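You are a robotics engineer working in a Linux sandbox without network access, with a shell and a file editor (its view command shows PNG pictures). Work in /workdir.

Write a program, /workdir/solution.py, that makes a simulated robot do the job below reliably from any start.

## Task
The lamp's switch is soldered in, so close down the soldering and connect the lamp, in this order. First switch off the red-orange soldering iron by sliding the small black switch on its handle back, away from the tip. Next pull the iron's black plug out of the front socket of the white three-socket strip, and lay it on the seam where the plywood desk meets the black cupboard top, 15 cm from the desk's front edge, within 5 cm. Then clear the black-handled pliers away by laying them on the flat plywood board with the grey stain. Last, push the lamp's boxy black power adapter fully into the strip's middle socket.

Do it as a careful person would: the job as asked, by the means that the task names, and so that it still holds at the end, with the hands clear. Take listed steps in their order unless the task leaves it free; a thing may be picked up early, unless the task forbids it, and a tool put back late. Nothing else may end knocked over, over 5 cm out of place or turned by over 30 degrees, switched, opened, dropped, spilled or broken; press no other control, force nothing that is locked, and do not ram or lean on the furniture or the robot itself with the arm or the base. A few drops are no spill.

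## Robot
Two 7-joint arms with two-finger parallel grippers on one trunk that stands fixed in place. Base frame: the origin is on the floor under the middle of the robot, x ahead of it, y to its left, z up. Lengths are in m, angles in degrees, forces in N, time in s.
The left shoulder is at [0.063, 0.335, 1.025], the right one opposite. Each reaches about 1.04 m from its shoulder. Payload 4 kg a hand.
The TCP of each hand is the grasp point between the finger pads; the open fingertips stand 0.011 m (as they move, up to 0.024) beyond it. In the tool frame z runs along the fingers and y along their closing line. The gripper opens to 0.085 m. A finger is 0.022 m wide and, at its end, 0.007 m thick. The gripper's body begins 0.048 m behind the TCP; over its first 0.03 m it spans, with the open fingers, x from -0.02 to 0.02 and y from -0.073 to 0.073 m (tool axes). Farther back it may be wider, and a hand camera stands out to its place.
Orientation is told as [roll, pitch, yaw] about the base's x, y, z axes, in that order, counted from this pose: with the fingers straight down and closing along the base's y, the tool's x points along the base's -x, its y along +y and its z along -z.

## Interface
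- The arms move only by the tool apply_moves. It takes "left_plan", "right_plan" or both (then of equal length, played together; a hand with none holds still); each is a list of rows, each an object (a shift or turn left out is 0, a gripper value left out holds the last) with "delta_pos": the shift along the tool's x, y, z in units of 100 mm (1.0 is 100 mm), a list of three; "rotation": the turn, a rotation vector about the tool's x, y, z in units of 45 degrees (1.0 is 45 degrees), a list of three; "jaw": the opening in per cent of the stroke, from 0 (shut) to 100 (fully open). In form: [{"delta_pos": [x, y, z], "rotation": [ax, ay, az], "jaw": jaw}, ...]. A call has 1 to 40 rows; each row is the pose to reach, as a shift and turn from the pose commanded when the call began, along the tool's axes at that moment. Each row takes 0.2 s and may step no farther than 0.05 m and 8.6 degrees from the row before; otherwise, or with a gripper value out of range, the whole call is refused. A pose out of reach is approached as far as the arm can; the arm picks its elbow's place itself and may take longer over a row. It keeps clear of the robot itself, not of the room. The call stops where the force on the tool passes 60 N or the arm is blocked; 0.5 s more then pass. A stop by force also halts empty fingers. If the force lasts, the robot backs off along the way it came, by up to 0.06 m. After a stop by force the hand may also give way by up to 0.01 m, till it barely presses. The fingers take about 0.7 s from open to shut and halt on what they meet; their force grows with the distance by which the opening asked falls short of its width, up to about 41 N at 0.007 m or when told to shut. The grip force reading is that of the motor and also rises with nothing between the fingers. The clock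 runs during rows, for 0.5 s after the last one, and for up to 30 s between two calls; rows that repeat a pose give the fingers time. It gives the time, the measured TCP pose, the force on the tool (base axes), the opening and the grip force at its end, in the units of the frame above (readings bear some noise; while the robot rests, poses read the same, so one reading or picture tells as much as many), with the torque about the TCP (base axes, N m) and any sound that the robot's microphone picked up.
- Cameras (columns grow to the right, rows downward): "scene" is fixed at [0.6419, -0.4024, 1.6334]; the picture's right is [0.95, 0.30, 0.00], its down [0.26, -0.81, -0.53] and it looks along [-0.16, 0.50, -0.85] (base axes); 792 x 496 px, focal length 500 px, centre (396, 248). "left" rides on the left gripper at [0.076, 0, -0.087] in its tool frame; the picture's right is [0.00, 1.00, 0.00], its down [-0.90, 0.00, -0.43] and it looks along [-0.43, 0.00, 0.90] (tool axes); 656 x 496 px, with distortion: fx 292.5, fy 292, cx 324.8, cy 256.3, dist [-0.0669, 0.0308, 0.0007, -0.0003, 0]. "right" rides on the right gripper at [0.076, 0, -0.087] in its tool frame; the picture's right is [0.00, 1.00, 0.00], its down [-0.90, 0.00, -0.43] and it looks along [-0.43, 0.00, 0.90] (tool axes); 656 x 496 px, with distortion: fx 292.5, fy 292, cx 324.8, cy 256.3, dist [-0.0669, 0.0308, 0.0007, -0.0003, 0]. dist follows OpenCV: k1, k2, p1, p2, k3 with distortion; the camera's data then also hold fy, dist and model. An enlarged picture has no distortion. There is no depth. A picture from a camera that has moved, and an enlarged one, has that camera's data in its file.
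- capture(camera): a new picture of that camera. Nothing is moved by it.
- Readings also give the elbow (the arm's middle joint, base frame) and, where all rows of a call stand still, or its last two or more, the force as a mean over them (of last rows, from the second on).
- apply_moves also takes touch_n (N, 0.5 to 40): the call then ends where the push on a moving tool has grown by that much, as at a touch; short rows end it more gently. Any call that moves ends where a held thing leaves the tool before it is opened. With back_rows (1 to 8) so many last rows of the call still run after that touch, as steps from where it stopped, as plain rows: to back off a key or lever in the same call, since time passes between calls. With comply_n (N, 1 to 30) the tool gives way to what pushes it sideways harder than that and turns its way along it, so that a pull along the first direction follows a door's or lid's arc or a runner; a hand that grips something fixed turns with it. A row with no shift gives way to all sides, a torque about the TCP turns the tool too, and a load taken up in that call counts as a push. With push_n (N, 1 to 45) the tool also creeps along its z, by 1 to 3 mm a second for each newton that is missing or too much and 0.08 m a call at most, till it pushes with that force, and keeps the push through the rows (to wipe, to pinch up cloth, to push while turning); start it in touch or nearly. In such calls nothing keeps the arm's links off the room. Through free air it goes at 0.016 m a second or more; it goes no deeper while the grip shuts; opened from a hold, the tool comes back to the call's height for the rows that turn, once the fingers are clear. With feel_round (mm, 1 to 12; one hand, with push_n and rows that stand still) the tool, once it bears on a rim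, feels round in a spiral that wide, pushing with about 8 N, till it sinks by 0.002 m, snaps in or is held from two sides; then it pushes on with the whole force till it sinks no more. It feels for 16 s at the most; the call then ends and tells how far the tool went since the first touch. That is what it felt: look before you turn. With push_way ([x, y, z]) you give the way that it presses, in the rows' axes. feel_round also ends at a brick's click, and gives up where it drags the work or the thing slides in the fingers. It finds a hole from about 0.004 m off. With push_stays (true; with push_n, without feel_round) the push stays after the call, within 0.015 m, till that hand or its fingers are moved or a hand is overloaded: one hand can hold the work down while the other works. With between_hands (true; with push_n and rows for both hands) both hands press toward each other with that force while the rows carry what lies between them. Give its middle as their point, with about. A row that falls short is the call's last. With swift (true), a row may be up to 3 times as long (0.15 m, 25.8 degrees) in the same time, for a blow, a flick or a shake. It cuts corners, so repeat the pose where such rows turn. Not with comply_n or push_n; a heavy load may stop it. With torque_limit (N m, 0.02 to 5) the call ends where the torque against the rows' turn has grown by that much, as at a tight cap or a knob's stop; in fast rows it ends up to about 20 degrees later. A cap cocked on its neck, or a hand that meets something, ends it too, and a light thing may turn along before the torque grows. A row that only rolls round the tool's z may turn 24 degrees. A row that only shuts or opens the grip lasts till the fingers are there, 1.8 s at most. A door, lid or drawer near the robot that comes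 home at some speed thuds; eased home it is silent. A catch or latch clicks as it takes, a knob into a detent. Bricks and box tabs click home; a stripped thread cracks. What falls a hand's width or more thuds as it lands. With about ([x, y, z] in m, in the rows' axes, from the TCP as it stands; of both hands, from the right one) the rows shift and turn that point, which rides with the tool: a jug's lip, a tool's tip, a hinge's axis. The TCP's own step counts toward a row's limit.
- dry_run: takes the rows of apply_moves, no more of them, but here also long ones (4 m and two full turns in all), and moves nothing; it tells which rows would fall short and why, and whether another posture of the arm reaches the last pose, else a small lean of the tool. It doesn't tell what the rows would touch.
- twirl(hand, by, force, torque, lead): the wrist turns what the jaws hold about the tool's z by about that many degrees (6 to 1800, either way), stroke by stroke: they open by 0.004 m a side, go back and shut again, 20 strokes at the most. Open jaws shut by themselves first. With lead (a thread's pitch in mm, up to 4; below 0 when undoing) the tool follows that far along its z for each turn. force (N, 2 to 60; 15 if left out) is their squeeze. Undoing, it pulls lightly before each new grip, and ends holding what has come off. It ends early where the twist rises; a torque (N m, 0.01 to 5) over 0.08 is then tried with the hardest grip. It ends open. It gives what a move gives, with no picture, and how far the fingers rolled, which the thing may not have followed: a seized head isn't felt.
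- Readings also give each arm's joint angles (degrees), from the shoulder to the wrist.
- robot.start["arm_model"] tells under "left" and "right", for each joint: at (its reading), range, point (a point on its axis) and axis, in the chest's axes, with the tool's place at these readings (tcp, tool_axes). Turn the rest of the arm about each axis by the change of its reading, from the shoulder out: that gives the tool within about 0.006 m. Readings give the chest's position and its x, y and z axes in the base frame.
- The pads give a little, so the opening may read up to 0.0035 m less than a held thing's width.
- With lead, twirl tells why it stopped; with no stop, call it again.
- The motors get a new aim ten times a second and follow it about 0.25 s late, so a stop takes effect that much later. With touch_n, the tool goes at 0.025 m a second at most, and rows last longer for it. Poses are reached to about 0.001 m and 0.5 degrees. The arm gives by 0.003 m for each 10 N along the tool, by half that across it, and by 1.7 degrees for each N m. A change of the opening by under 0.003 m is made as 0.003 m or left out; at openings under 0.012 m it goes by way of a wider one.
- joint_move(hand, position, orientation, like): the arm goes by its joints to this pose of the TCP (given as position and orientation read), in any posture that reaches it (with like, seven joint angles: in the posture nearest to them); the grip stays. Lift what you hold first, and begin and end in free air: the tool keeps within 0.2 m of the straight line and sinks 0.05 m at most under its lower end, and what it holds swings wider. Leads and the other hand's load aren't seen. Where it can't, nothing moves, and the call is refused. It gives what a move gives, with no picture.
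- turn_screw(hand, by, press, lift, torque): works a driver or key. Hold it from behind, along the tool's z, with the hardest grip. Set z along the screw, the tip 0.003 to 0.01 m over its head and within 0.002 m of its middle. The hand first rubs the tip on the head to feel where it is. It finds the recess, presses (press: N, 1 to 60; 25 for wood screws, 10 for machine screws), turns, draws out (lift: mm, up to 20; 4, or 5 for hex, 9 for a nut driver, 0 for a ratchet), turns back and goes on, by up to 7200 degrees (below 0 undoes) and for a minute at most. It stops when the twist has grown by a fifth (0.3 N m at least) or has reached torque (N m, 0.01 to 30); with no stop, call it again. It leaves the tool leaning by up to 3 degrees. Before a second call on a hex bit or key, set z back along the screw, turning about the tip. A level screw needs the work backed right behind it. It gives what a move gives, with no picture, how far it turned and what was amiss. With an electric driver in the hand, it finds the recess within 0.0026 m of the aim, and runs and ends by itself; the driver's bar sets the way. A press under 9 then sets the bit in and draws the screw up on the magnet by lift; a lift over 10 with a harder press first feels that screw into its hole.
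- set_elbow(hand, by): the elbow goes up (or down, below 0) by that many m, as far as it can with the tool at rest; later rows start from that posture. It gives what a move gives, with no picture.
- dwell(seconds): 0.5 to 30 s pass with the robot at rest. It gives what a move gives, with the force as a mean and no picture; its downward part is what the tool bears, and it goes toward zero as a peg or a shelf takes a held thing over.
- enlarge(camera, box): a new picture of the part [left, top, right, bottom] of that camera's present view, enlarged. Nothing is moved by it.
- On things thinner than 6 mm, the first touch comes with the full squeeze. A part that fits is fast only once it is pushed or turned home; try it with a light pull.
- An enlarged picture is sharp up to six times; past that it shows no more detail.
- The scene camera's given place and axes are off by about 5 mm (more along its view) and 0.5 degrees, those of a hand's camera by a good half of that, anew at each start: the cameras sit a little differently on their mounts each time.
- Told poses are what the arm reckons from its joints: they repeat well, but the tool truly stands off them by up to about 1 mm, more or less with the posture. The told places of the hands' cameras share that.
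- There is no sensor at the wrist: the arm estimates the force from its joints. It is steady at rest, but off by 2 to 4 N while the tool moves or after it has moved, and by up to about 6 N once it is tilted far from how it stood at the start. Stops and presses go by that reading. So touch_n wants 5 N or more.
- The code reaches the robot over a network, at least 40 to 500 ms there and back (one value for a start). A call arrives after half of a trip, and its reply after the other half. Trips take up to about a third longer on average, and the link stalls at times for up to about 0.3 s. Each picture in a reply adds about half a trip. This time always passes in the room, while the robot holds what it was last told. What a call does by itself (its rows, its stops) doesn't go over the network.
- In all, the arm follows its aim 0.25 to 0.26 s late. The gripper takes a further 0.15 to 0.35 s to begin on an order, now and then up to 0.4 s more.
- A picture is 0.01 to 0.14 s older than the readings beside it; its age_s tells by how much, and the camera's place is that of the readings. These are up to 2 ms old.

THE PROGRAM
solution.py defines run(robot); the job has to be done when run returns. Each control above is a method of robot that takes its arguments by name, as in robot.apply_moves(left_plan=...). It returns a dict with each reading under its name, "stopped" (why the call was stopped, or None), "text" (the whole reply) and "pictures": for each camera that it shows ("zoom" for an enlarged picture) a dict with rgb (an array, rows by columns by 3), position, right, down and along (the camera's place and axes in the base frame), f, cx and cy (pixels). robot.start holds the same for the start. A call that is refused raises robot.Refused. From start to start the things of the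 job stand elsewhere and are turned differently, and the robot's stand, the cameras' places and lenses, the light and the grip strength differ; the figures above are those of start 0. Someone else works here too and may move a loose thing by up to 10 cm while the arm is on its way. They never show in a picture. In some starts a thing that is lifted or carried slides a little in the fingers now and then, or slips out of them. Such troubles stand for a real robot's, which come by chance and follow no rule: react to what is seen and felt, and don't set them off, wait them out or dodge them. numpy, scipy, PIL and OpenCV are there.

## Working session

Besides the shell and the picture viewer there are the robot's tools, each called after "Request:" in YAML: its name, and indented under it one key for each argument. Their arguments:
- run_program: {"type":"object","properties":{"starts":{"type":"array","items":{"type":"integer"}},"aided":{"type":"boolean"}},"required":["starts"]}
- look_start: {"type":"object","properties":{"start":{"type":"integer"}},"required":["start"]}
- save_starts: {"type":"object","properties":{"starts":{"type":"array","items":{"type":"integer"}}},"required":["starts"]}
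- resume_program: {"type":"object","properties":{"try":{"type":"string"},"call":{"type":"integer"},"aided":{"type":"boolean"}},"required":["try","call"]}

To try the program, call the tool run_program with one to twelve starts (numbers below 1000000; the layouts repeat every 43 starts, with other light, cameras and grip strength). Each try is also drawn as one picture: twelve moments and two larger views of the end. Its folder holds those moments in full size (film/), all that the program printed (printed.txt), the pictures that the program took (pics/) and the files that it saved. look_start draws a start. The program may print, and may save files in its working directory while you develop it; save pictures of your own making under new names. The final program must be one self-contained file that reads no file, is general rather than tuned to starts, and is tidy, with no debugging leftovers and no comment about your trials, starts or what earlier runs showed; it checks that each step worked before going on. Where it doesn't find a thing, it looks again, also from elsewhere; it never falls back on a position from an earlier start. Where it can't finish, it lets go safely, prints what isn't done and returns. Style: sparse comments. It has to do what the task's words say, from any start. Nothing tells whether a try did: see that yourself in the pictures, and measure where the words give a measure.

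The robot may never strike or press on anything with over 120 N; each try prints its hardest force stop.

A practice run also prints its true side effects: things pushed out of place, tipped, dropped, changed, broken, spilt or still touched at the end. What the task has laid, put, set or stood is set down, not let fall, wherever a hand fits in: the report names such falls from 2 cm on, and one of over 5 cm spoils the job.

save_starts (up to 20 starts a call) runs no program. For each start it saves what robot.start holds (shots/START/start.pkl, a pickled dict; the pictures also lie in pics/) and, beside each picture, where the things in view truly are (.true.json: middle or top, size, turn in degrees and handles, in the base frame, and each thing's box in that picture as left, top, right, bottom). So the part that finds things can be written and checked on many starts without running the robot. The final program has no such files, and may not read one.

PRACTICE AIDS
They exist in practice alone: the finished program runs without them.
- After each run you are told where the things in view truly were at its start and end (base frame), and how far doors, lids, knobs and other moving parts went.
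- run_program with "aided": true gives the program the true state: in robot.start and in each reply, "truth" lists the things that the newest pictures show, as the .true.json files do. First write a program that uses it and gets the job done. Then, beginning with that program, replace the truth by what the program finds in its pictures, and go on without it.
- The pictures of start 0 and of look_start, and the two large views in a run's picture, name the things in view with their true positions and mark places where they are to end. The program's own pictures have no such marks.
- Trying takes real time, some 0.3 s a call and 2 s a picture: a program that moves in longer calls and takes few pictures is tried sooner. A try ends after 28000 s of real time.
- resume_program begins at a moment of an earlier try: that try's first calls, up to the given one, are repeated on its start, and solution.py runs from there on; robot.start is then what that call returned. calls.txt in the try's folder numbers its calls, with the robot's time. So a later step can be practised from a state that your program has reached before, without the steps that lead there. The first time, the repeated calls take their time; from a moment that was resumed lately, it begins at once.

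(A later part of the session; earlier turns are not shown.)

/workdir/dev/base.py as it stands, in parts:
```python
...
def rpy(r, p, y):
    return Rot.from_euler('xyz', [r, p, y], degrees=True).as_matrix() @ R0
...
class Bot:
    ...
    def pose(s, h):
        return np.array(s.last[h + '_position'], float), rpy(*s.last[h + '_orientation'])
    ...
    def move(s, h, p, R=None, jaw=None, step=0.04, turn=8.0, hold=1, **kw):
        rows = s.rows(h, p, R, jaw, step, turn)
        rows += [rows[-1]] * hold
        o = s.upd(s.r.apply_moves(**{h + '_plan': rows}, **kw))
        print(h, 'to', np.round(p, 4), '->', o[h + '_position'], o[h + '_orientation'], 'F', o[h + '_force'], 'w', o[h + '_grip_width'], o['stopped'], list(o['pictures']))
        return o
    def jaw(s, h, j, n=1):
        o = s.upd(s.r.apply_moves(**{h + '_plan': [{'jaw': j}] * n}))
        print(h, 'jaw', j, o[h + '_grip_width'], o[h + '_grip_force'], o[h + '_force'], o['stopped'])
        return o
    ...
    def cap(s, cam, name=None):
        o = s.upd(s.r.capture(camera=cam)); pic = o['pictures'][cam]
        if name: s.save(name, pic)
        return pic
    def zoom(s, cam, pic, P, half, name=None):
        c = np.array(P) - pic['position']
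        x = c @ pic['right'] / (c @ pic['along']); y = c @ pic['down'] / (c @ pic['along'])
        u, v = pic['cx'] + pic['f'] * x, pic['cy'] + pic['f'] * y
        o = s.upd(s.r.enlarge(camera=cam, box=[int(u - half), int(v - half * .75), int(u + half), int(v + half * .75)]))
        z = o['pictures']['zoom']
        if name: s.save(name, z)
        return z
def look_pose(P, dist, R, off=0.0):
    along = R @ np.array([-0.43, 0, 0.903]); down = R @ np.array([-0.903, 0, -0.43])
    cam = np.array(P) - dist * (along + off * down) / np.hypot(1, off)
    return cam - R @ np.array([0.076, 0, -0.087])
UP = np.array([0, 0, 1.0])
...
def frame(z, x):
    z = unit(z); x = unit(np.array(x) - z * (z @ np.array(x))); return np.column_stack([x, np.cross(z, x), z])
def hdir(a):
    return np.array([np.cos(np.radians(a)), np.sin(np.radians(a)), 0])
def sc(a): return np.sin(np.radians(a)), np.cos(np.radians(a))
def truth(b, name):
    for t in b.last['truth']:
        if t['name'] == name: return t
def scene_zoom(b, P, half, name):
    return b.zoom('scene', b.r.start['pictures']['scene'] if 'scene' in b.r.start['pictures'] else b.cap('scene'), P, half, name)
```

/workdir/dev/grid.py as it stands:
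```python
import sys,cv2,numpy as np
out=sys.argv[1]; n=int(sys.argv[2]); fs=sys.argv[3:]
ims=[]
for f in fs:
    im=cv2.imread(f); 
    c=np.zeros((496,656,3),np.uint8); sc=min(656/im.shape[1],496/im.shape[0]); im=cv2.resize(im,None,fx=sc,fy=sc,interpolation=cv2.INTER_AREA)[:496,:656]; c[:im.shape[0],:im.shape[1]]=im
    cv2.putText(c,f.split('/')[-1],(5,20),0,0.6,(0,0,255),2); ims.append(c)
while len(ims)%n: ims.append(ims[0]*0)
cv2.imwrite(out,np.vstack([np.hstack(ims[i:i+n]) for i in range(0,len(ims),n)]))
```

```bash
cd /workdir; cut -c1-220 runs/004_start0/printed.txt | head -70; cd runs/004_start0; python3 ../../dev/grid.py ../../dev/m1.png 2 s1.png r1.png r1z.png r2z.png r4z.png l1.png; python3 ../../dev/grid.py ../../dev/m2.png 2 l2.png l3.png l4.png s2.png
```

```text
right to [ 0.62 -0.12  0.95] -> [0.6198, -0.1202, 0.9499] [-0.1, 0.0, 0.1] F [-1.0, 0.1, -0.3] w 0.0 None []
right to [ 0.65 -0.13  0.79] -> [0.6499, -0.1289, 0.7895] [-0.1, 0.0, 0.1] F [-1.0, 0.0, 0.5] w 0.0 None []
right to [ 0.65 -0.13  0.76] -> [0.6497, -0.1297, 0.7738] [0.1, 0.2, -0.2] F [-0.5, -0.3, 1.0] w 0.0 stopped in row 11 (right hand): the force on the tool changed by as much as was asked; the commanded pose now lies on t
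t: 7.2
left_position: [0.5087, 0.401, 1.0009]
left_orientation: [0.0, 0.0, -0.1]
left_force: [-0.4, 0.5, 0.2]
left_wrist_torque: [-0.02, -0.08, -0.05]
left_grip_width: 0.0851
left_grip_force: 0.1
left_joint angles: [28.2, 29.7, 59.1, 88.8, -26.0, 76.4, -146.2]
left_elbow: [0.2522, 0.2371, 1.387]
right_position: [0.6497, -0.1297, 0.7738]
right_orientation: [0.1, 0.2, -0.2]
right_force: [-0.5, -0.3, 1.0]
right_wrist_torque: [-0.01, -0.08, 0.27]
right_grip_width: 0.0
right_grip_force: 33.1
right_joint angles: [18.7, 57.8, 0.3, 64.0, -0.5, 58.3, 161.6]
right_elbow: [0.3991, -0.2209, 1.249]
right joints allow a turn about the tool's z of: [360.0, -40.0]
chest position: [0.0001, 0.0001, 1.0248]
chest axes: [[1.0, 0.0, 0.0], [0.0, 1.0, 0.0], [0.0, 0.0, 1.0]]
stopped in row 11 (right hand): the force on the tool changed by as much as was asked; the commanded pose now lies on the row's line, as far along as the tool got
right to [ 0.65 -0.13  0.8 ] -> [0.6503, -0.1309, 0.8005] [0.2, -0.2, -0.2] F [0.0, -0.2, -0.4] w 0.03 None []
right to [ 0.65 -0.13  0.76] -> [0.6502, -0.1299, 0.7736] [0.2, -0.1, -0.2] F [0.3, -0.4, 2.3] w 0.03 stopped in row 17 (right hand): the force on the tool changed by as much as was asked; the commanded pose now lies on 
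right to [ 0.65 -0.13  0.8 ] -> [0.65, -0.1296, 0.8003] [-0.4, -0.1, 0.4] F [-0.1, -0.8, 0.6] w 0.0608 None []
right to [ 0.65  -0.13   0.755] -> [0.6497, -0.1294, 0.7686] [0.1, 0.1, 0.3] F [-0.6, -0.7, 2.4] w 0.0608 stopped in row 19 (right hand): the force on the tool changed by as much as was asked; the commanded pose now lies
right to [ 0.6  -0.13  0.95] -> [0.5999, -0.1302, 0.951] [0.1, 0.1, 0.0] F [0.2, -0.5, 0.0] w 0.0 None []
left to [0.4819 0.1711 0.8435] -> [0.482, 0.1708, 0.8438] [-0.1, -35.3, -96.3] F [1.5, 0.5, 2.3] w 0.0513 None []
left to [0.4768 0.1255 0.778 ] -> [0.4762, 0.1258, 0.7776] [0.0, -34.6, -96.2] F [1.3, 0.0, 1.9] w 0.0513 None []
left jaw 0 0.0308 40.6 [1.4, 0.0, 2.0] None
right to [0.4662 0.0301 0.88  ] -> [0.4665, 0.0305, 0.8787] [-0.1, -0.1, -6.4] F [0.0, -1.0, 1.0] w 0.0 None []
right to [0.4662 0.0301 0.83  ] -> [0.4666, 0.0297, 0.8301] [0.0, -0.1, -5.9] F [-1.1, 0.6, 0.5] w 0.0 None []
right to [0.4662 0.0301 0.8075] -> [0.4663, 0.0302, 0.8081] [0.0, -0.1, -5.9] F [-0.5, -0.8, 1.3] w 0.0 None []
{'name': 'soldering iron switch', 'centre': [0.468, 0.046, 0.784], 'moves': 'slides', 'axis': [-0.1, -0.99, 0.01], 'now': 0.007, 'shut_open': [0.0, 0.007]}
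right to [0.4665 0.0321 0.8075] -> [0.467, 0.0326, 0.8072] [-0.1, 0.3, -5.9] F [-0.5, -1.1, 0.5] w 0.0 None []
{'name': 'soldering iron switch', 'centre': [0.468, 0.046, 0.784], 'moves': 'slides', 'axis': [-0.1, -0.99, 0.01], 'now': 0.007, 'shut_open': [0.0, 0.007]}
right to [0.4667 0.0341 0.8075] -> [0.4666, 0.0336, 0.8075] [0.1, -0.2, -5.9] F [0.7, -1.9, 0.4] w 0.0 None []
{'name': 'soldering iron switch', 'centre': [0.468, 0.046, 0.784], 'moves': 'slides', 'axis': [-0.1, -0.99, 0.01], 'now': 0.007, 'shut_open': [0.0, 0.007]}
right to [0.4669 0.0361 0.8075] -> [0.467, 0.0351, 0.8072] [-0.3, 0.3, -6.5] F [-0.7, -4.3, 1.6] w 0.0 None []
{'name': 'soldering iron switch', 'centre': [0.469, 0.047, 0.784], 'moves': 'slides', 'axis': [-0.1, -0.99, 0.01], 'now': 0.0068, 'shut_open': [0.0, 0.007]}
right to [0.4671 0.038  0.8075] -> [0.4667, 0.0393, 0.8085] [0.4, -0.2, -5.7] F [-0.1, -1.4, 0.5] w 0.0 None []
{'name': 'soldering iron switch', 'centre': [0.469, 0.053, 0.784], 'moves': 'slides', 'axis': [-0.11, -0.99, 0.01], 'now': -0.0, 'shut_open': [0.0, 0.007]}
right to [0.4673 0.04   0.8075] -> [0.4671, 0.0393, 0.8067] [-0.1, 0.0, -6.1] F [-0.3, 0.1, 0.3] w 0.0 None []
{'name': 'soldering iron switch', 'centre': [0.469, 0.053, 0.784], 'moves': 'slides', 'axis': [-0.1, -0.99, 0.01], 'now': -0.0, 'shut_open': [0.0, 0.007]}
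right to [0.4676 0.042  0.8075] -> [0.4685, 0.0417, 0.8073] [-0.2, 0.0, -6.1] F [-1.9, -2.9, 0.0] w 0.0 None []
{'name': 'soldering iron switch', 'centre': [0.469, 0.054, 0.784], 'moves': 'slides', 'axis': [-0.1, -0.99, 0.01], 'now': -0.0, 'shut_open': [0.0, 0.007]}
right to [0.4678 0.044  0.8075] -> [0.468, 0.0427, 0.8073] [-0.3, 0.0, -6.2] F [-2.0, -4.8, 0.7] w 0.0 None []
{'name': 'soldering iron switch', 'centre': [0.469, 0.054, 0.784], 'moves': 'slides', 'axis': [-0.11, -0.99, 0.01], 'now': -0.0, 'shut_open': [0.0, 0.007]}
right to [0.4671 0.038  0.8575] -> [0.467, 0.0398, 0.8581] [0.4, -0.1, -5.5] F [-1.4, 0.3, 0.5] w 0.0 None []
left jaw 60 0.0513 0.0 [0.9, -0.1, 1.1] None
left to [0.4819 0.1711 0.8435] -> [0.482, 0.1714, 0.8434] [0.2, -35.0, -96.4] F [0.0, -1.3, 1.1] w 0.0513 None []
right to [ 0.45 -0.2   1.  ] -> [0.4489, -0.2012, 0.9998] [0.4, -0.2, -0.2] F [0.1, -0.4, -0.5] w 0.0851 None []
left to [0.655 0.36  0.884] -> [0.6553, 0.3607, 0.8836] [-0.2, -0.1, -89.9] F [-0.3, 0.5, 2.1] w 0.06 None []
left to [0.655 0.36  0.806] -> [0.6551, 0.3599, 0.8057] [0.1, 0.0, -90.0] F [-0.1, 1.4, 1.2] w 0.06 None []
left jaw 0 0.0361 40.8 [-1.0, 1.6, 1.3] None
left to [0.655 0.36  0.811] -> [0.6548, 0.3599, 0.8061] [0.1, 0.0, -90.0] F [1.7, 1.6, -8.0] w 0.0361 None []
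left to [0.655 0.36  0.816] -> [0.6545, 0.3598, 0.8093] [-0.2, -0.1, -90.0] F [2.2, 1.0, -20.8] w 0.0361 None []
left to [0.655 0.36  0.821] -> [0.6559, 0.3603, 0.8327] [0.1, -0.1, -90.0] F [1.3, 0.5, 0.2] w 0.0361 None []
left to [0.655 0.36  0.826] -> [0.6553, 0.3599, 0.826] [0.1, -0.1, -90.0] F [0.5, 0.4, 0.8] w 0.0361 None []
left to [0.655 0.36  0.831] -> [0.6549, 0.3598, 0.8308] [0.0, 0.4, -90.0] F [0.6, 1.3, -0.6] w 0.0361 None []
left to [0.655 0.36  0.836] -> [0.6549, 0.3597, 0.8359] [0.1, -0.1, -90.0] F [-0.4, 2.2, -0.1] w 0.0361 None []
left to [0.655 0.36  0.864] -> [0.6549, 0.3607, 0.8651] [0.1, -0.1, -90.0] F [-0.2, 1.2, -0.7] w 0.0361 None []
{'name': 'soldering iron plug', 'centre': [0.655, 0.361, 0.842], 'size': [0.036, 0.04, 0.042], 'yaw': -180.0, 'tilt': 0, 'foot_top_z': [0.821, 0.863]}
```

View /workdir/dev/m1.png

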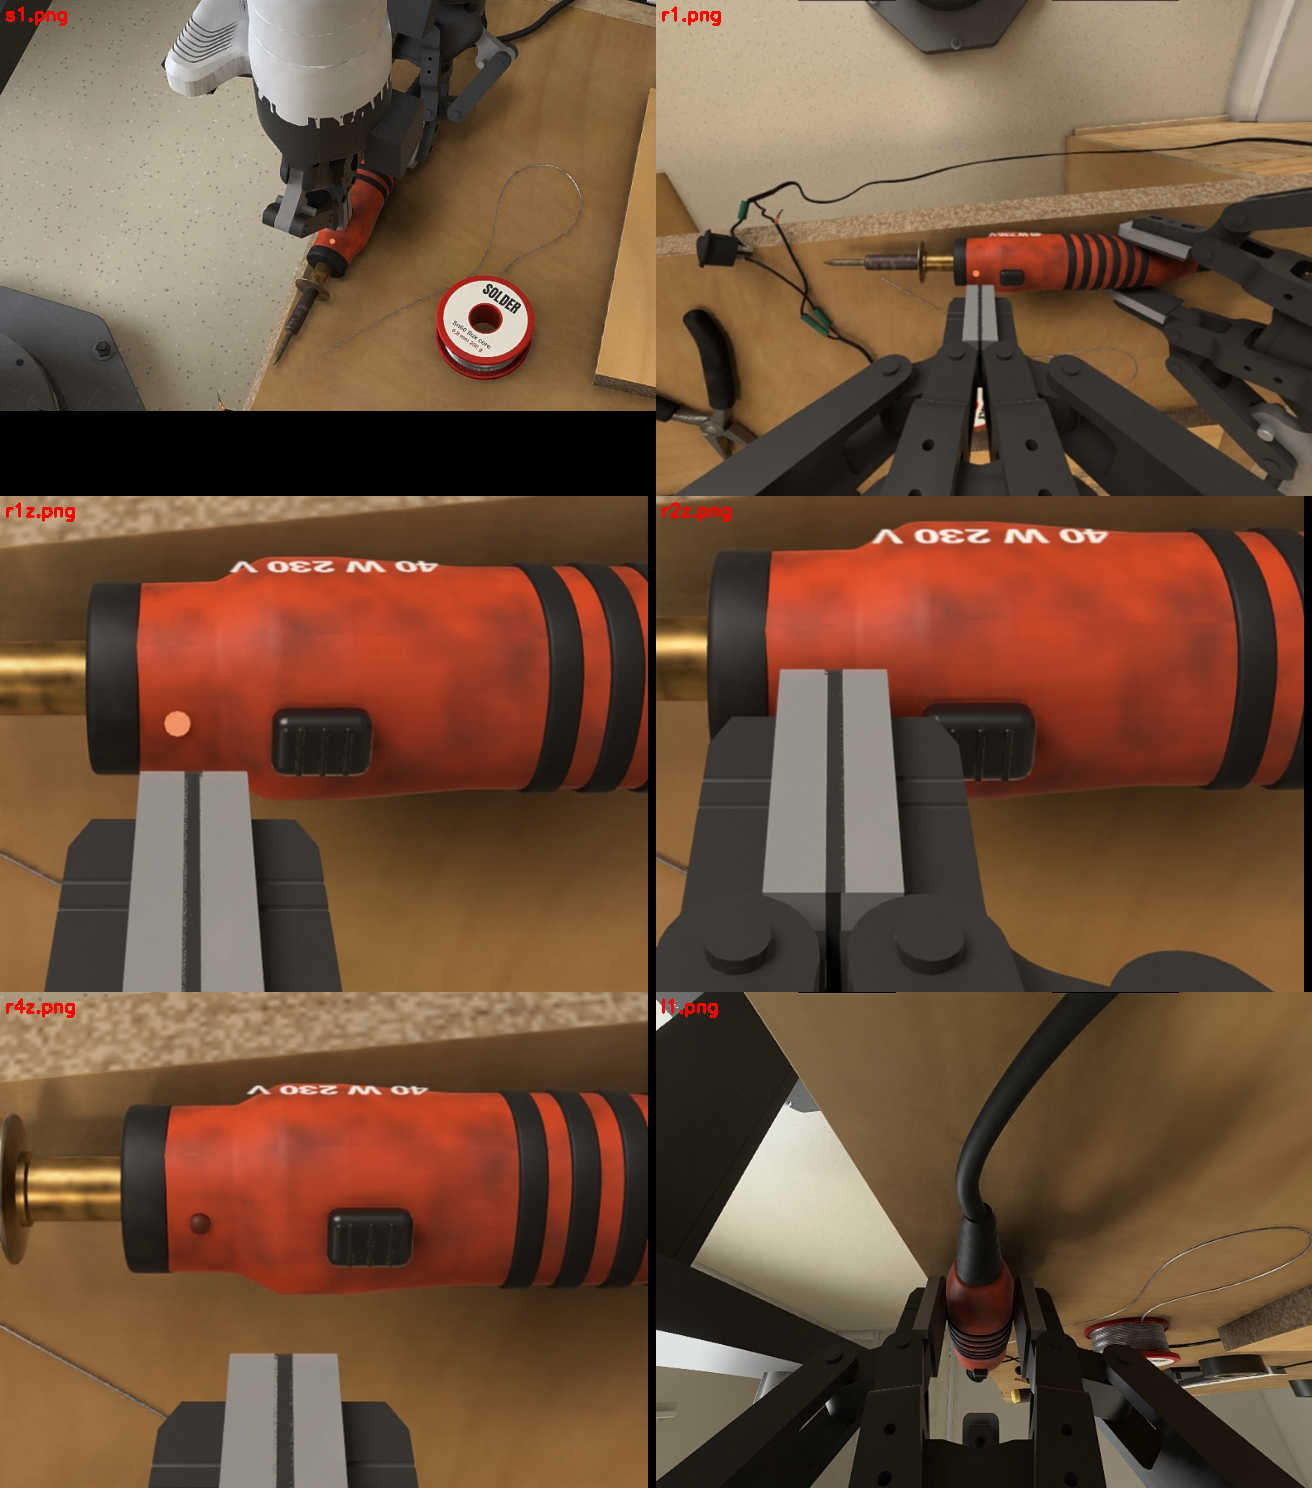

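View /workdir/dev/m2.png

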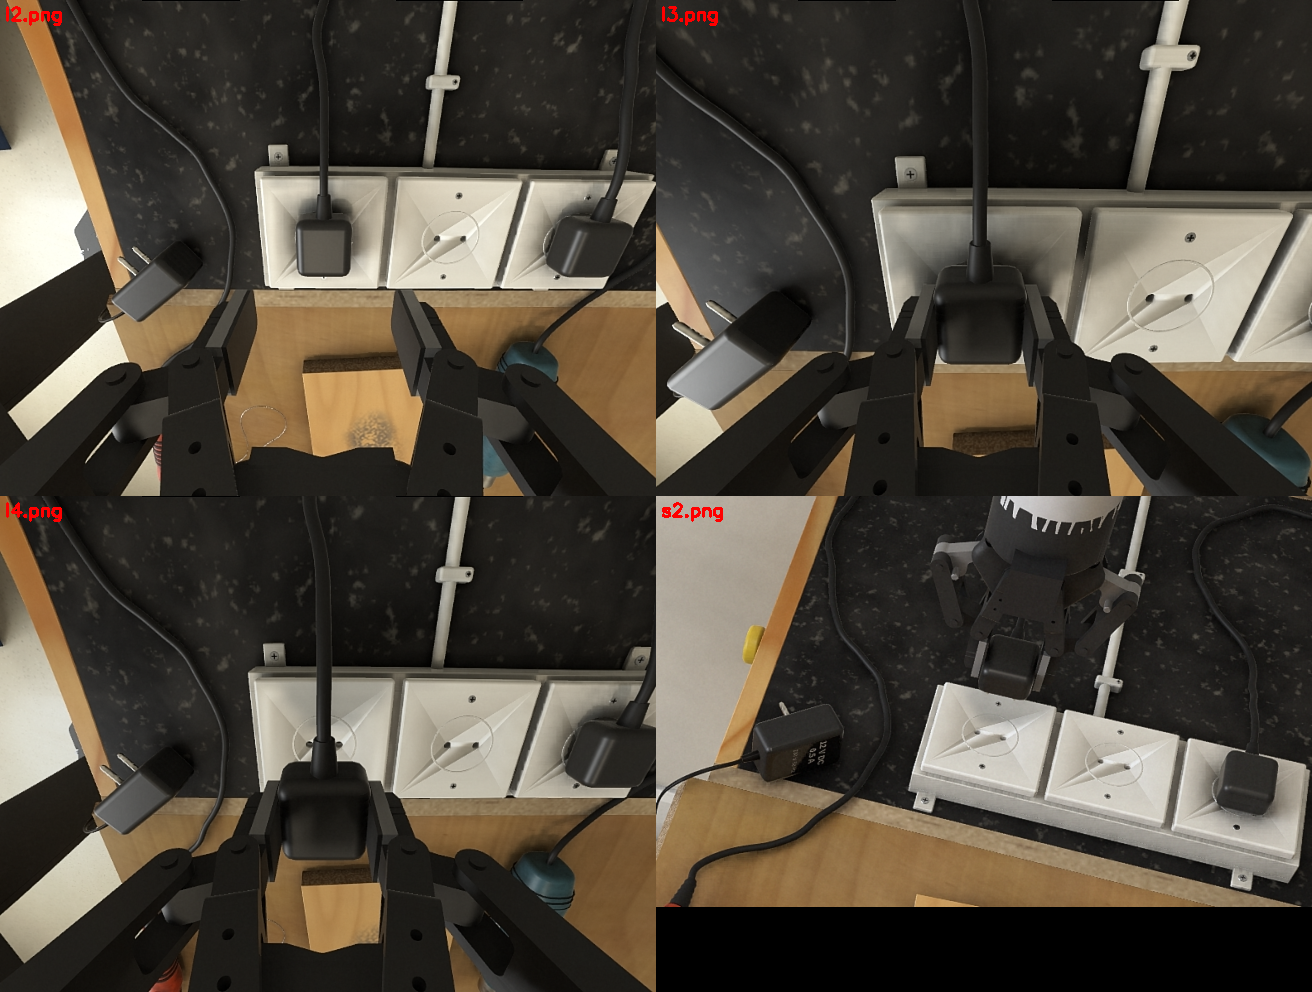

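```bash
cd /workdir; tail -5 runs/004_start0/calls.txt; cat > dev/geo.py <<'E'
import pickle,numpy as np,cv2
def load(f):
    d=pickle.load(open(f,'rb')); return d['pic']
def ray(pic,u,v):
    if 'dist' in pic:
        K=np.array([[pic['f'],0,pic['cx']],[0,pic['fy'],pic['cy']],[0,0,1]])
        x,y=cv2.undistortPoints(np.array([[[u,v]]],float),K,np.array(pic['dist'],float))[0,0]
    else: x,y=(u-pic['cx'])/pic['f'],(v-pic['cy'])/pic['f']
    return pic['along']+x*pic['right']+y*pic['down']
def bp(pic,u,v,z):
    r=ray(pic,u,v); return pic['position']+r*(z-pic['position'][2])/r[2]
E
python3 - <<'E'
import sys; sys.path.insert(0,'dev')
from geo import *
p=load('runs/003_start0/pi0z.pkl'); print(p['rgb'].shape)
s=p['rgb'].shape[0]/496
for n,(u,v) in dict(piv=(268,357),j1=(245,476),j2=(335,463),h1=(195,300),h2=(325,285),t1=(12,30),b1=(244,357),b2=(296,357)).items(): print(n,bp(p,u*s,v*s,0.758).round(4))
p=load('runs/003_start0/ad0z.pkl'); s=p['rgb'].shape[0]/496
for n,(u,v,z) in dict(tip=(443,162,0.7795),base=(355,236,0.7795),c1=(85,205,0.788),c2=(215,80,0.788),c3=(450,400,0.788),c4=(330,497,0.788)).items(): print(n,bp(p,u*s,v*s,z).round(4))
p=load('runs/003_start0/so0z.pkl'); s=p['rgb'].shape[0]/496
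for n,(u,v,z) in dict(h1=(309,195,0.78),h2=(335,307,0.78),s1=(146,292,0.78),s2=(506,213,0.78),e=(295,195,.78),e2=(324,195,.78)).items(): print(n,bp(p,u*s,v*s,z).round(4))
p=load('runs/003_start0/ad0.pkl')
cv2.imwrite('dev/m1.png',cv2.resize(p['rgb'][:,:,::-1],None,fx=2,fy=2))
E
```

```text
52 66.4 s apply_moves
53 67.8 s apply_moves
54 68.9 s apply_moves
55 69.1 s capture
56 69.4 s enlarge
(502, 656, 3)
piv [ 0.6075 -0.2201  0.758 ]
j1 [ 0.6558 -0.231   0.758 ]
j2 [ 0.6499 -0.1942  0.758 ]
h1 [ 0.5871 -0.246   0.758 ]
h2 [ 0.5817 -0.1988  0.758 ]
t1 [ 0.5074 -0.2966  0.758 ]
b1 [ 0.6075 -0.2291  0.758 ]
b2 [ 0.6074 -0.2095  0.758 ]
tip [0.5007 0.3427 0.7795]
base [0.5115 0.3294 0.7795]
c1 [0.5059 0.2894 0.788 ]
c2 [0.4892 0.3093 0.788 ]
c3 [0.5353 0.3444 0.788 ]
c4 [0.5516 0.3254 0.788 ]
h1 [0.7347 0.3592 0.78  ]
h2 [0.7538 0.3591 0.78  ]
s1 [0.7443 0.3281 0.78  ]
s2 [0.7446 0.3901 0.78  ]
e [0.7342 0.357  0.78  ]
e2 [0.7353 0.3616 0.78  ]
```

View /workdir/dev/m1.png

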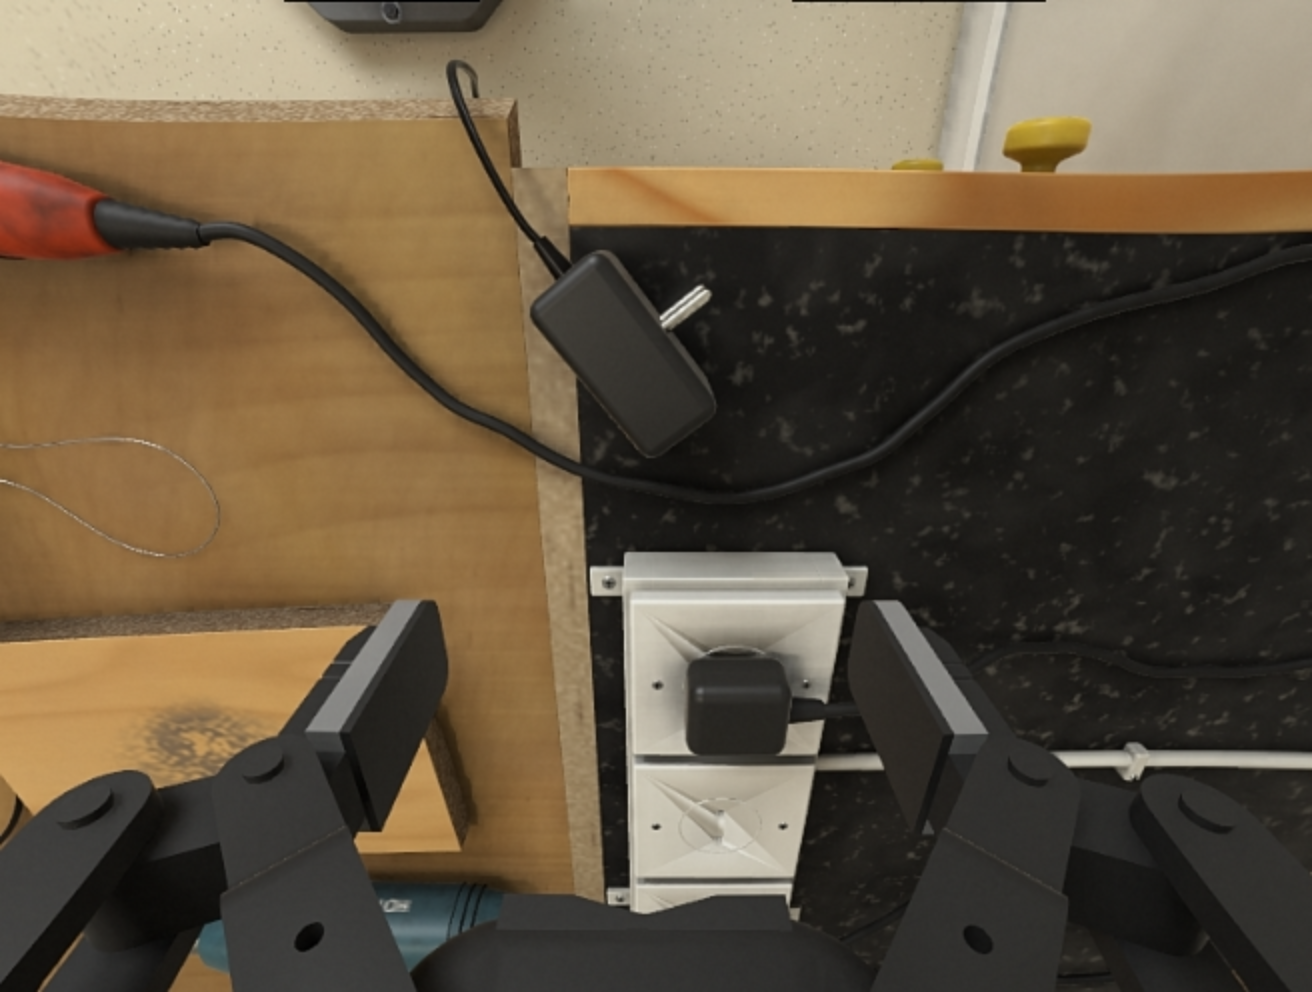

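```bash
cd /workdir; python3 - <<'E'
import sys; sys.path.insert(0,'dev')
from geo import *
p=load('runs/003_start0/ad0.pkl')
for n,(u,v) in dict(e1=(100,118),e2=(400,119),corner=(510,116),s1=(517,200),s2=(560,780),b1=(568,230),b2=(598,780),cf=(700,168),cf2=(700,228)).items(): print(n,bp(p,u/2,v/2,0.75).round(4))
E
cat > dev/ex3.py <<'E'
def run(robot):
    b = Bot(robot)
    # lay plug, cord side down
    s, c = sc(35)
    R = frame(-hdir(90) * s - UP * c, hdir(90))
    b.move('left', [0.60, 0.285, 0.86], R)
    b.move('left', [0.60, 0.285, 0.805], R, step=0.02)
    b.move('left', [0.60, 0.285, 0.775], R, step=0.002, touch_n=5, hold=0)
    scene_zoom(b, [0.6, 0.29, 0.78], 70, 's1')
    print(truth(b, 'soldering iron plug'))
    b.jaw('left', 55)
    p, _ = b.pose('left')
    b.move('left', p - R[:, 2] * 0.08, R, step=0.02)
    scene_zoom(b, [0.6, 0.29, 0.78], 70, 's2')
    print(truth(b, 'soldering iron plug'))
    b.move('left', [0.5, 0.42, 1.0], rpy(0, 0, -90))
    # pliers
    piv = np.array([0.6075, -0.2201, 0.75])
    R = rpy(0, 0, 8)
    b.move('right', piv + UP * 0.08, R, jaw=60)
    b.move('right', piv + UP * 0.0255, R, step=0.02)
    b.cap('right', 'p0')
    b.jaw('right', 0)
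    b.cap('right', 'p1')
    b.move('right', piv + UP * 0.1, R, step=0.02)
    b.cap('right', 'p2'); print(truth(b, 'flat-nose pliers'), truth(b, 'pliers handle'))
    scene_zoom(b, piv + UP * 0.05, 90, 's3')
    tgt = np.array([0.716 + 0.02, 0.11, 0.768])
    s, c = sc(0)
    b.move('right', tgt + UP * 0.08, R)
    b.cap('right', 'p3')
E
cat dev/base.py dev/ex3.py > solution.py
```

```text
e1 [0.4489 0.1495 0.75  ]
e2 [0.4495 0.2453 0.75  ]
corner [0.4492 0.2807 0.75  ]
s1 [0.4735 0.2808 0.75  ]
s2 [0.7481 0.2765 0.75  ]
b1 [0.4829 0.2973 0.75  ]
b2 [0.748  0.2969 0.75  ]
cf [0.4643 0.3416 0.75  ]
cf2 [0.4824 0.3421 0.75  ]
```

Request:
resume_program:
  try: "004_start0"
  call: 55
  aided: true

```text
start 0: the program ran to its end; ended at 93 s after 21 calls; force stops 0; side effects: pliers is still touched; pliers arm is still touched; picture: runs/005_start0/film.png
truly, at the start (base frame, m): soldering iron switch middle [0.468, 0.046, 0.784], slid to 0.007 (shut 0.0, open 0.007); soldering iron plug middle [0.655, 0.36, 0.783], turned 180.0 degrees; flat-nose pliers middle [0.573, -0.199, 0.756], turned -90.0 degrees; plywood offcut middle [0.716, 0.11, 0.759], turned -86.0 degrees; lamp power adapter middle [0.516, 0.325, 0.77], turned -58.0 degrees; socket middle [0.745, 0.36, 0.776], turned 180.0 degrees; soldering iron cord middle [0.576, 0.486, 0.757]; soldering iron middle [0.47, 0.061, 0.766], turned -96.0 degrees; wired switch rocker middle [0.442, -0.129, 0.765], turned to -8.0 degrees (shut -8.0, open 8.0); wired rocker switch middle [0.448, -0.122, 0.759], turned -36.0 degrees; lamp return wire middle [0.483, -0.089, 0.754]; switch wire middle [0.485, -0.094, 0.755]; supply return wire middle [0.431, -0.107, 0.737]; threaded heat-shrink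 sleeve middle [0.509, -0.09, 0.757], turned -147.0 degrees; threaded heat-shrink sleeve middle [0.505, -0.086, 0.753], turned -164.0 degrees; lamp lead fork middle [0.527, -0.071, 0.756], turned -131.0 degrees
truly, at the end (base frame, m): soldering iron switch middle [0.469, 0.053, 0.784], slid to -0.0 (shut 0.0, open 0.007); soldering iron plug middle [0.6, 0.271, 0.77], turned 179.0 degrees; flat-nose pliers middle [0.653, 0.019, 0.828], turned -70.0 degrees; plywood offcut middle [0.716, 0.11, 0.759], turned -86.0 degrees; lamp power adapter middle [0.516, 0.325, 0.77], turned -58.0 degrees; socket middle [0.745, 0.36, 0.776], turned 180.0 degrees; pliers handle middle [0.641, -0.011, 0.826], turned to -0.0 degrees (shut 0.0, open 44.0); lamp lead middle [0.736, -0.081, 0.752]; loose heat-shrink sleeve middle [0.613, -0.056, 0.752], turned -18.0 degrees; solder spool middle [0.574, 0.007, 0.763], turned -20.0 degrees; solder wire middle [0.56, 0.066, 0.751]; insulating tape middle [0.75, -0.16, 0.759], turned -90.0 degrees; heat gun switch middle [0.85, 0.135, 0.797], slid to 0.0 (shut 0.0, open 0.009); heat gun middle [0.85, 0.132, 0.772], turned -90.0 degrees; threaded heat-shrink sleeve middle [0.509, -0.09, 0.757], turned -147.0 degrees; soldering iron middle [0.47, 0.06, 0.766], turned -96.0 degrees
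truly, parts that move: soldering iron switch slides from 0 (shut) to 7 (open) mm: 7 at the start, -0 to 7 on the way, -0 at the end; wired switch rocker turns from -8 (shut) to 8 (open) degrees: -8 at the start, -8 to -8 on the way, -8 at the end; pliers handle turns from 0 (shut) to 44 (open) degrees: 41 at the start, -0 to 41 on the way, -0 at the end; pine drawer slides from 0 (shut) to 360 (open) mm: 0 at the start, 0 to 0 on the way, 0 at the end; heat gun switch slides from 0 (shut) to 9 (open) mm: 0 at the start, 0 to 0 on the way, 0 at the end
left to [0.6   0.285 0.86 ] -> [0.6001, 0.2843, 0.8598] [-0.5, -34.8, -90.1] F [0.8, 0.9, -0.6] w 0.0361 None []
left to [0.6   0.285 0.805] -> [0.6001, 0.2849, 0.8041] [0.2, -35.0, -90.0] F [0.7, -1.1, 2.9] w 0.0361 None []
left to [0.6   0.285 0.775] -> [0.6004, 0.2844, 0.7865] [0.2, -34.9, -90.0] F [1.5, -1.1, 5.0] w 0.0361 stopped in row 12 (left hand): the force on the tool changed by as much as was asked; the commanded pose now lies on the row's line, as far along as the tool got []
{'name': 'soldering iron plug', 'centre': [0.601, 0.271, 0.768], 'size': [0.036, 0.04, 0.042], 'yaw': 180.0, 'tilt': 35, 'foot_top_z': [0.74, 0.797]}
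left jaw 55 0.0467 0.1 [1.7, -0.4, 2.4] None
left to [0.6001 0.331  0.8512] -> [0.6, 0.3314, 0.8514] [-0.2, -35.0, -89.7] F [1.0, 0.0, 2.4] w 0.0467 None []
{'name': 'soldering iron plug', 'centre': [0.6, 0.271, 0.77], 'size': [0.036, 0.04, 0.042], 'yaw': 179.0, 'tilt': 19, 'foot_top_z': [0.744, 0.796]}
left to [0.5  0.42 1.  ] -> [0.5, 0.4203, 1.0002] [0.1, -0.4, -90.0] F [-0.1, -0.6, 0.8] w 0.0467 None []
right to [ 0.6075 -0.2201  0.83  ] -> [0.6081, -0.2203, 0.8296] [0.0, 0.1, 7.8] F [-1.6, -0.5, 0.3] w 0.0513 None []
right to [ 0.6075 -0.2201  0.7755] -> [0.6063, -0.2202, 0.7757] [0.1, 0.1, 8.2] F [0.2, -0.3, 0.9] w 0.0513 None []
right jaw 0 0.0209 40.3 [0.2, -0.6, 0.2] stopped in row 1 (right hand): the held thing left the tool; the commanded pose is now the measured one
right to [ 0.6075 -0.2201  0.85  ] -> [0.608, -0.2198, 0.85] [0.0, -0.1, 8.2] F [-0.1, -1.0, -1.3] w 0.0209 None []
{'name': 'flat-nose pliers', 'centre': [0.563, -0.214, 0.83], 'size': [0.067, 0.168, 0.011], 'yaw': -69.0, 'tilt': 1, 'foot_top_z': [0.824, 0.837]} {'name': 'pliers handle', 'centre': [0.551, -0.245, 0.83], 'moves': 'turns', 'axis': [0.0, -0.01, 1.0], 'pivot': [0.603, -0.221, 0.83], 'now': -0.0, 'shut_open': [0.0, 44.0]}
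right to [0.736 0.11  0.848] -> [0.698, 0.0131, 0.8481] [0.0, -0.3, 7.7] F [-1.3, -2.1, -1.4] w 0.0209 None []
```

```bash
cd /workdir; cd runs/005_start0; python3 ../../dev/grid.py ../../dev/m1.png 2 s1.png s2.png p0.png p1.png s3.png p3.png; cat calls.txt | tail -22
```

```text
55 69.1 s capture
56 71.1 s apply_moves
57 72.6 s apply_moves
58 75.7 s apply_moves
59 75.9 s capture
60 76.1 s enlarge
61 77.5 s apply_moves
62 79.2 s apply_moves
63 79.4 s capture
64 79.6 s enlarge
65 81.6 s apply_moves
66 83.7 s apply_moves
67 85.1 s apply_moves
68 85.6 s capture
69 87.3 s apply_moves
70 87.5 s capture
71 89.3 s apply_moves
72 89.5 s capture
73 89.8 s capture
74 90.0 s enlarge
75 92.9 s apply_moves
76 93.1 s capture
```

View /workdir/dev/m1.png

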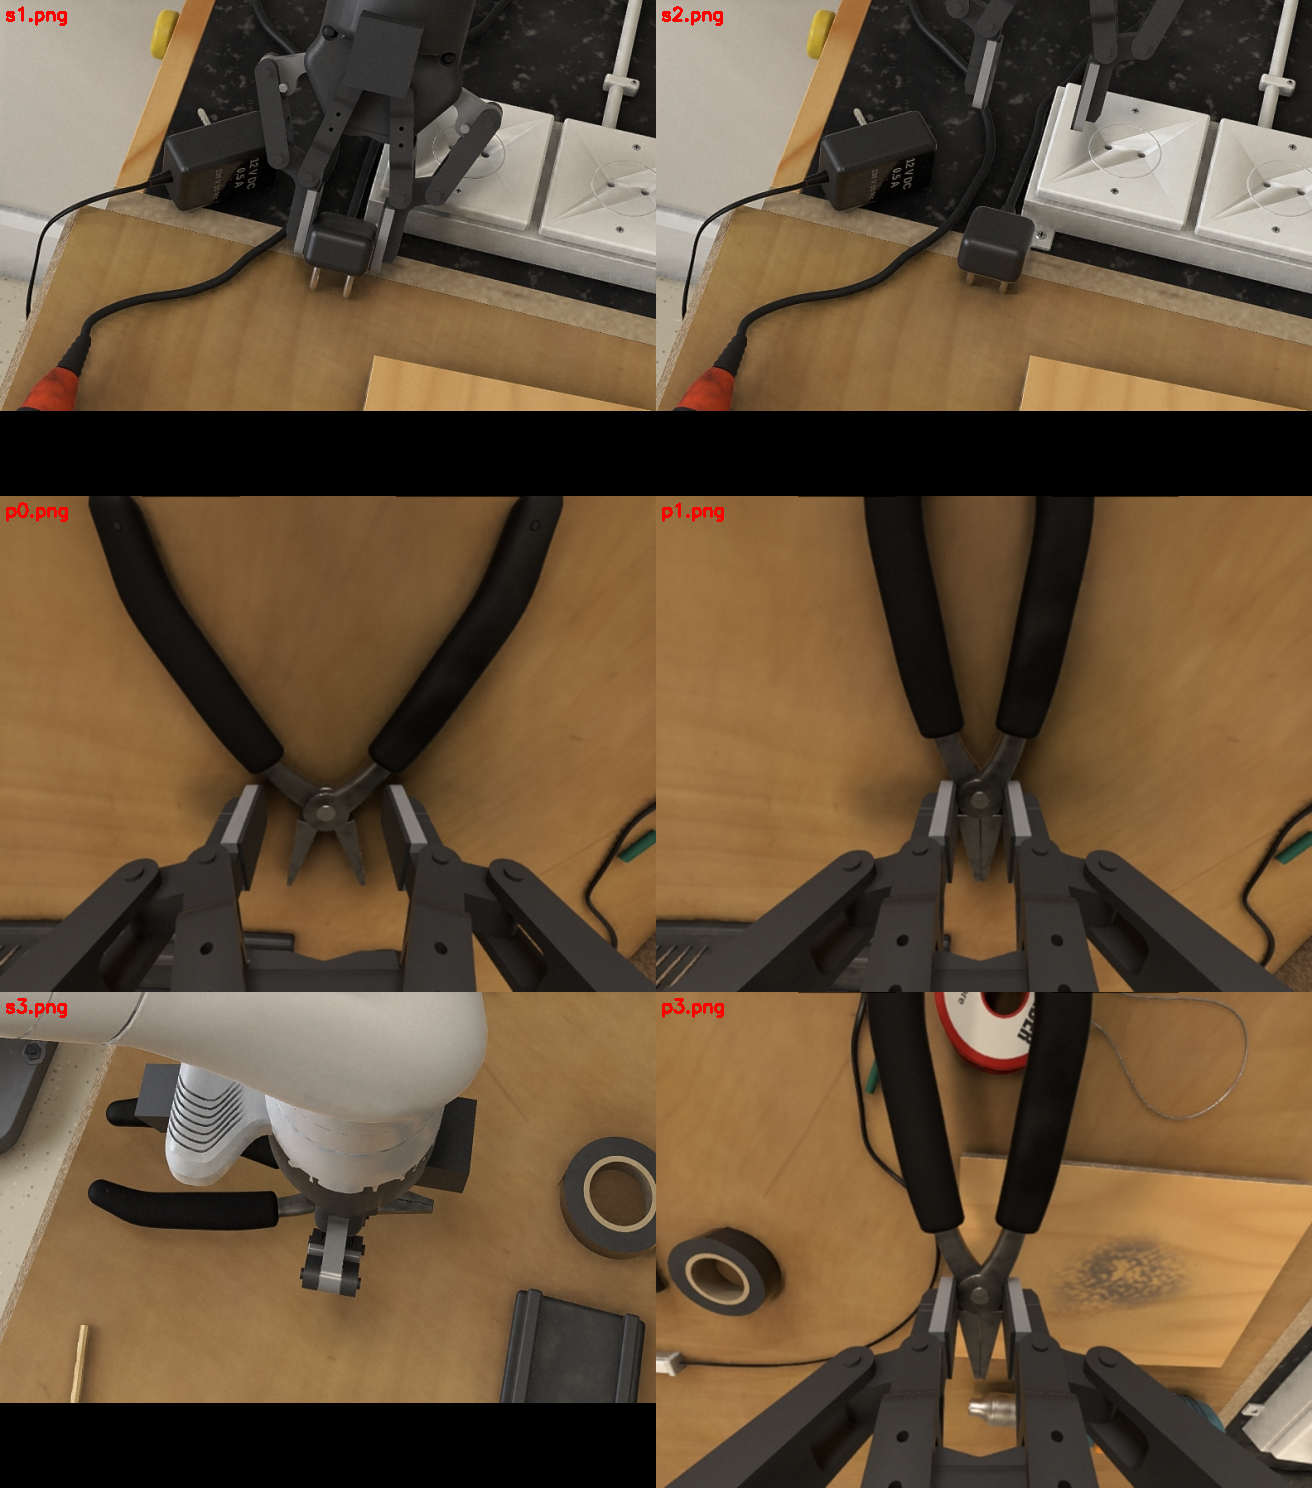

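```bash
cd /workdir; cat > dev/ex4.py <<'E'
def run(robot):
    b = Bot(robot)
    n = hdir(128); C = np.array([0.5215, 0.3179, 0.77])
    s, c = sc(50)
    R = frame(n * s - UP * c, n); z = R[:, 2]
    T = C - z * 0.024
    b.move('left', T - z * 0.03 + UP * 0.10, R, jaw=95)
    b.move('left', T - z * 0.03 + UP * 0.02, R, step=0.02)
    b.move('left', T, R, step=0.01)
    pic = b.cap('left', 'a0')
    scene_zoom(b, C, 80, 's1')
    b.jaw('left', 0)
    pic = b.cap('left', 'a1'); b.zoom('left', pic, C, 130, 'a1z')
    print(truth(b, 'lamp power adapter'))
    b.move('left', T + UP * 0.12, R, step=0.02)
    scene_zoom(b, C + UP * 0.1, 120, 's2')
    print(truth(b, 'lamp power adapter'))
    RI = rpy(0, -40, 0); z = RI[:, 2]
    S = np.array([0.745, 0.36, 0.78])
    TI = S + UP * (0.015 + 0.018) - z * 0.024
    b.move('left', [0.6, 0.35, 0.93], RI, turn=6)
    b.move('left', TI + UP * 0.06, RI, step=0.02)
    b.move('left', TI + UP * 0.006, RI, step=0.02)
    pic = b.cap('left', 'a2'); b.zoom('left', pic, S + UP * 0.02, 130, 'a2z')
    print(truth(b, 'lamp power adapter'))
    b.cap('scene', 's3')
    scene_zoom(b, S, 66, 's4')
    for i, az in enumerate([75, 55]):
        s, c = sc(42)
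        RR = frame(hdir(az) * c - UP * s, -UP)
        b.move('right', look_pose(S, 0.27, RR, -0.08), RR)
        pic = b.cap('right', f'r{i}'); b.zoom('right', pic, S + UP * 0.015, 55, f'r{i}z')
E
cat dev/base.py dev/ex4.py > solution.py
```

```text
(no output)
```

Request:
resume_program:
  try: "005_start0"
  call: 65
  aided: true

```text
start 0: the program ran to its end; ended at 111 s after 26 calls; force stops 0; side effects: adapter is still touched; picture: runs/006_start0/film.png
truly, at the start (base frame, m): soldering iron switch middle [0.468, 0.046, 0.784], slid to 0.007 (shut 0.0, open 0.007); soldering iron plug middle [0.655, 0.36, 0.783], turned 180.0 degrees; flat-nose pliers middle [0.573, -0.199, 0.756], turned -90.0 degrees; plywood offcut middle [0.716, 0.11, 0.759], turned -86.0 degrees; lamp power adapter middle [0.516, 0.325, 0.77], turned -58.0 degrees; socket middle [0.745, 0.36, 0.776], turned 180.0 degrees; soldering iron cord middle [0.576, 0.486, 0.757]; soldering iron middle [0.47, 0.061, 0.766], turned -96.0 degrees; wired switch rocker middle [0.442, -0.129, 0.765], turned to -8.0 degrees (shut -8.0, open 8.0); wired rocker switch middle [0.448, -0.122, 0.759], turned -36.0 degrees; lamp return wire middle [0.483, -0.089, 0.754]; switch wire middle [0.485, -0.094, 0.755]; supply return wire middle [0.431, -0.107, 0.737]; threaded heat-shrink sleeve middle [0.509, -0.09, 0.757], turned -147.0 degrees; threaded heat-shrink sleeve middle [0.505, -0.086, 0.753], turned -164.0 degrees; lamp lead fork middle [0.527, -0.071, 0.756], turned -131.0 degrees
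truly, at the end (base frame, m): soldering iron plug middle [0.6, 0.271, 0.77], turned 179.0 degrees; flat-nose pliers middle [0.573, -0.199, 0.756], turned -90.0 degrees; plywood offcut middle [0.716, 0.11, 0.759], turned -86.0 degrees; lamp power adapter middle [0.746, 0.361, 0.811], turned 0.0 degrees; socket middle [0.745, 0.36, 0.776], turned 180.0 degrees; heat gun plug middle [0.835, 0.36, 0.783], turned 180.0 degrees; soldering iron cord middle [0.571, 0.449, 0.755]; supply lead middle [0.524, 0.137, 0.742]; heat gun cord middle [0.879, 0.509, 0.757]; heat gun switch middle [0.85, 0.135, 0.797], slid to 0.0 (shut 0.0, open 0.009); heat gun middle [0.85, 0.132, 0.772], turned -90.0 degrees; solder wire middle [0.56, 0.066, 0.751]; pine drawer middle [0.648, 0.51, 0.619], slid to 0.0 (shut 0.0, open 0.36); solder spool middle [0.574, 0.007, 0.763], turned -20.0 degrees; soldering iron middle [0.47, 0.06, 0.766], turned -96.0 degrees; loose heat-shrink sleeve middle [0.613, -0.056, 0.752], turned -18.0 degrees
truly, parts that move: soldering iron switch slides from 0 (shut) to 7 (open) mm: 7 at the start, -0 to 7 on the way, -0 at the end; wired switch rocker turns from -8 (shut) to 8 (open) degrees: -8 at the start, -8 to -8 on the way, -8 at the end; pliers handle turns from 0 (shut) to 44 (open) degrees: 41 at the start, 41 to 41 on the way, 41 at the end; heat gun switch slides from 0 (shut) to 9 (open) mm: 0 at the start, 0 to 0 on the way, 0 at the end; pine drawer slides from 0 (shut) to 360 (open) mm: 0 at the start, 0 to 0 on the way, 0 at the end
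left to [0.547  0.2853 0.9047] -> [0.5467, 0.2856, 0.9039] [0.5, 50.4, -51.6] F [-1.4, -0.7, 0.1] w 0.0809 None []
left to [0.547  0.2853 0.8247] -> [0.5471, 0.2855, 0.8247] [-0.2, 49.9, -52.0] F [-2.9, -1.0, -0.5] w 0.0809 None []
left to [0.5328 0.3034 0.7854] -> [0.5324, 0.3032, 0.7857] [-0.3, 50.0, -52.6] F [-1.9, -0.9, 1.6] w 0.0809 None []
left jaw 0 0.0619 40.1 [-1.8, -0.8, 1.5] None
{'name': 'lamp power adapter', 'centre': [0.516, 0.325, 0.77], 'size': [0.04, 0.062, 0.048], 'yaw': -29.0, 'tilt': 90, 'foot_top_z': [0.75, 0.79]}
left to [0.5328 0.3034 0.9054] -> [0.5326, 0.3035, 0.905] [0.1, 50.2, -51.9] F [-1.8, 0.7, 1.1] w 0.0619 None []
{'name': 'lamp power adapter', 'centre': [0.516, 0.326, 0.889], 'size': [0.04, 0.062, 0.048], 'yaw': 81.0, 'tilt': 90, 'foot_top_z': [0.869, 0.909]}
left to [0.6  0.35 0.93] -> [0.6003, 0.3501, 0.9297] [-0.2, -40.1, 0.3] F [0.6, -0.9, 2.6] w 0.0619 None []
left to [0.7296 0.36   0.8914] -> [0.7296, 0.3597, 0.891] [-0.2, -40.0, 0.3] F [0.4, 1.1, 2.4] w 0.0619 None []
left to [0.7296 0.36   0.8374] -> [0.7291, 0.36, 0.838] [0.1, -40.3, -0.4] F [1.9, 0.1, 3.2] w 0.0619 None []
{'name': 'lamp power adapter', 'centre': [0.746, 0.361, 0.811], 'size': [0.04, 0.062, 0.048], 'yaw': 0.0, 'tilt': 0, 'foot_top_z': [0.787, 0.835]}
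right to [0.7097 0.2282 0.8755] -> [0.6711, 0.1644, 0.8934] [5.5, -41.6, 60.6] F [1.0, 0.0, 1.3] w 0.0851 None []
right to [0.6668 0.2483 0.8755] -> [0.6666, 0.2476, 0.8766] [0.2, -47.9, 55.0] F [1.0, -0.6, 2.3] w 0.0851 None []
```

```bash
cd /workdir; cd runs/006_start0; python3 ../../dev/grid.py ../../dev/m1.png 2 a0.png s1.png a1.png s2.png a2.png a2z.png;  python3 ../../dev/grid.py ../../dev/m2.png 2 s3.png s4.png r0.png r0z.png r1.png r1z.png; cat calls.txt | tail -27 | tr '\n' ';'
```

```text
65 81.6 s apply_moves;66 84.1 s apply_moves;67 85.7 s apply_moves;68 87.6 s apply_moves;69 87.8 s capture;70 88.1 s capture;71 88.4 s enlarge;72 90.5 s apply_moves;73 90.7 s capture;74 90.9 s enlarge;75 93.1 s apply_moves;76 93.3 s capture;77 93.6 s enlarge;78 98.8 s apply_moves;79 101.0 s apply_moves;80 102.5 s apply_moves;81 102.7 s capture;82 103.0 s enlarge;83 103.3 s capture;84 103.6 s capture;85 103.8 s enlarge;86 108.0 s apply_moves;87 108.2 s capture;88 108.5 s enlarge;89 110.2 s apply_moves;90 110.4 s capture;91 110.7 s enlarge;
```

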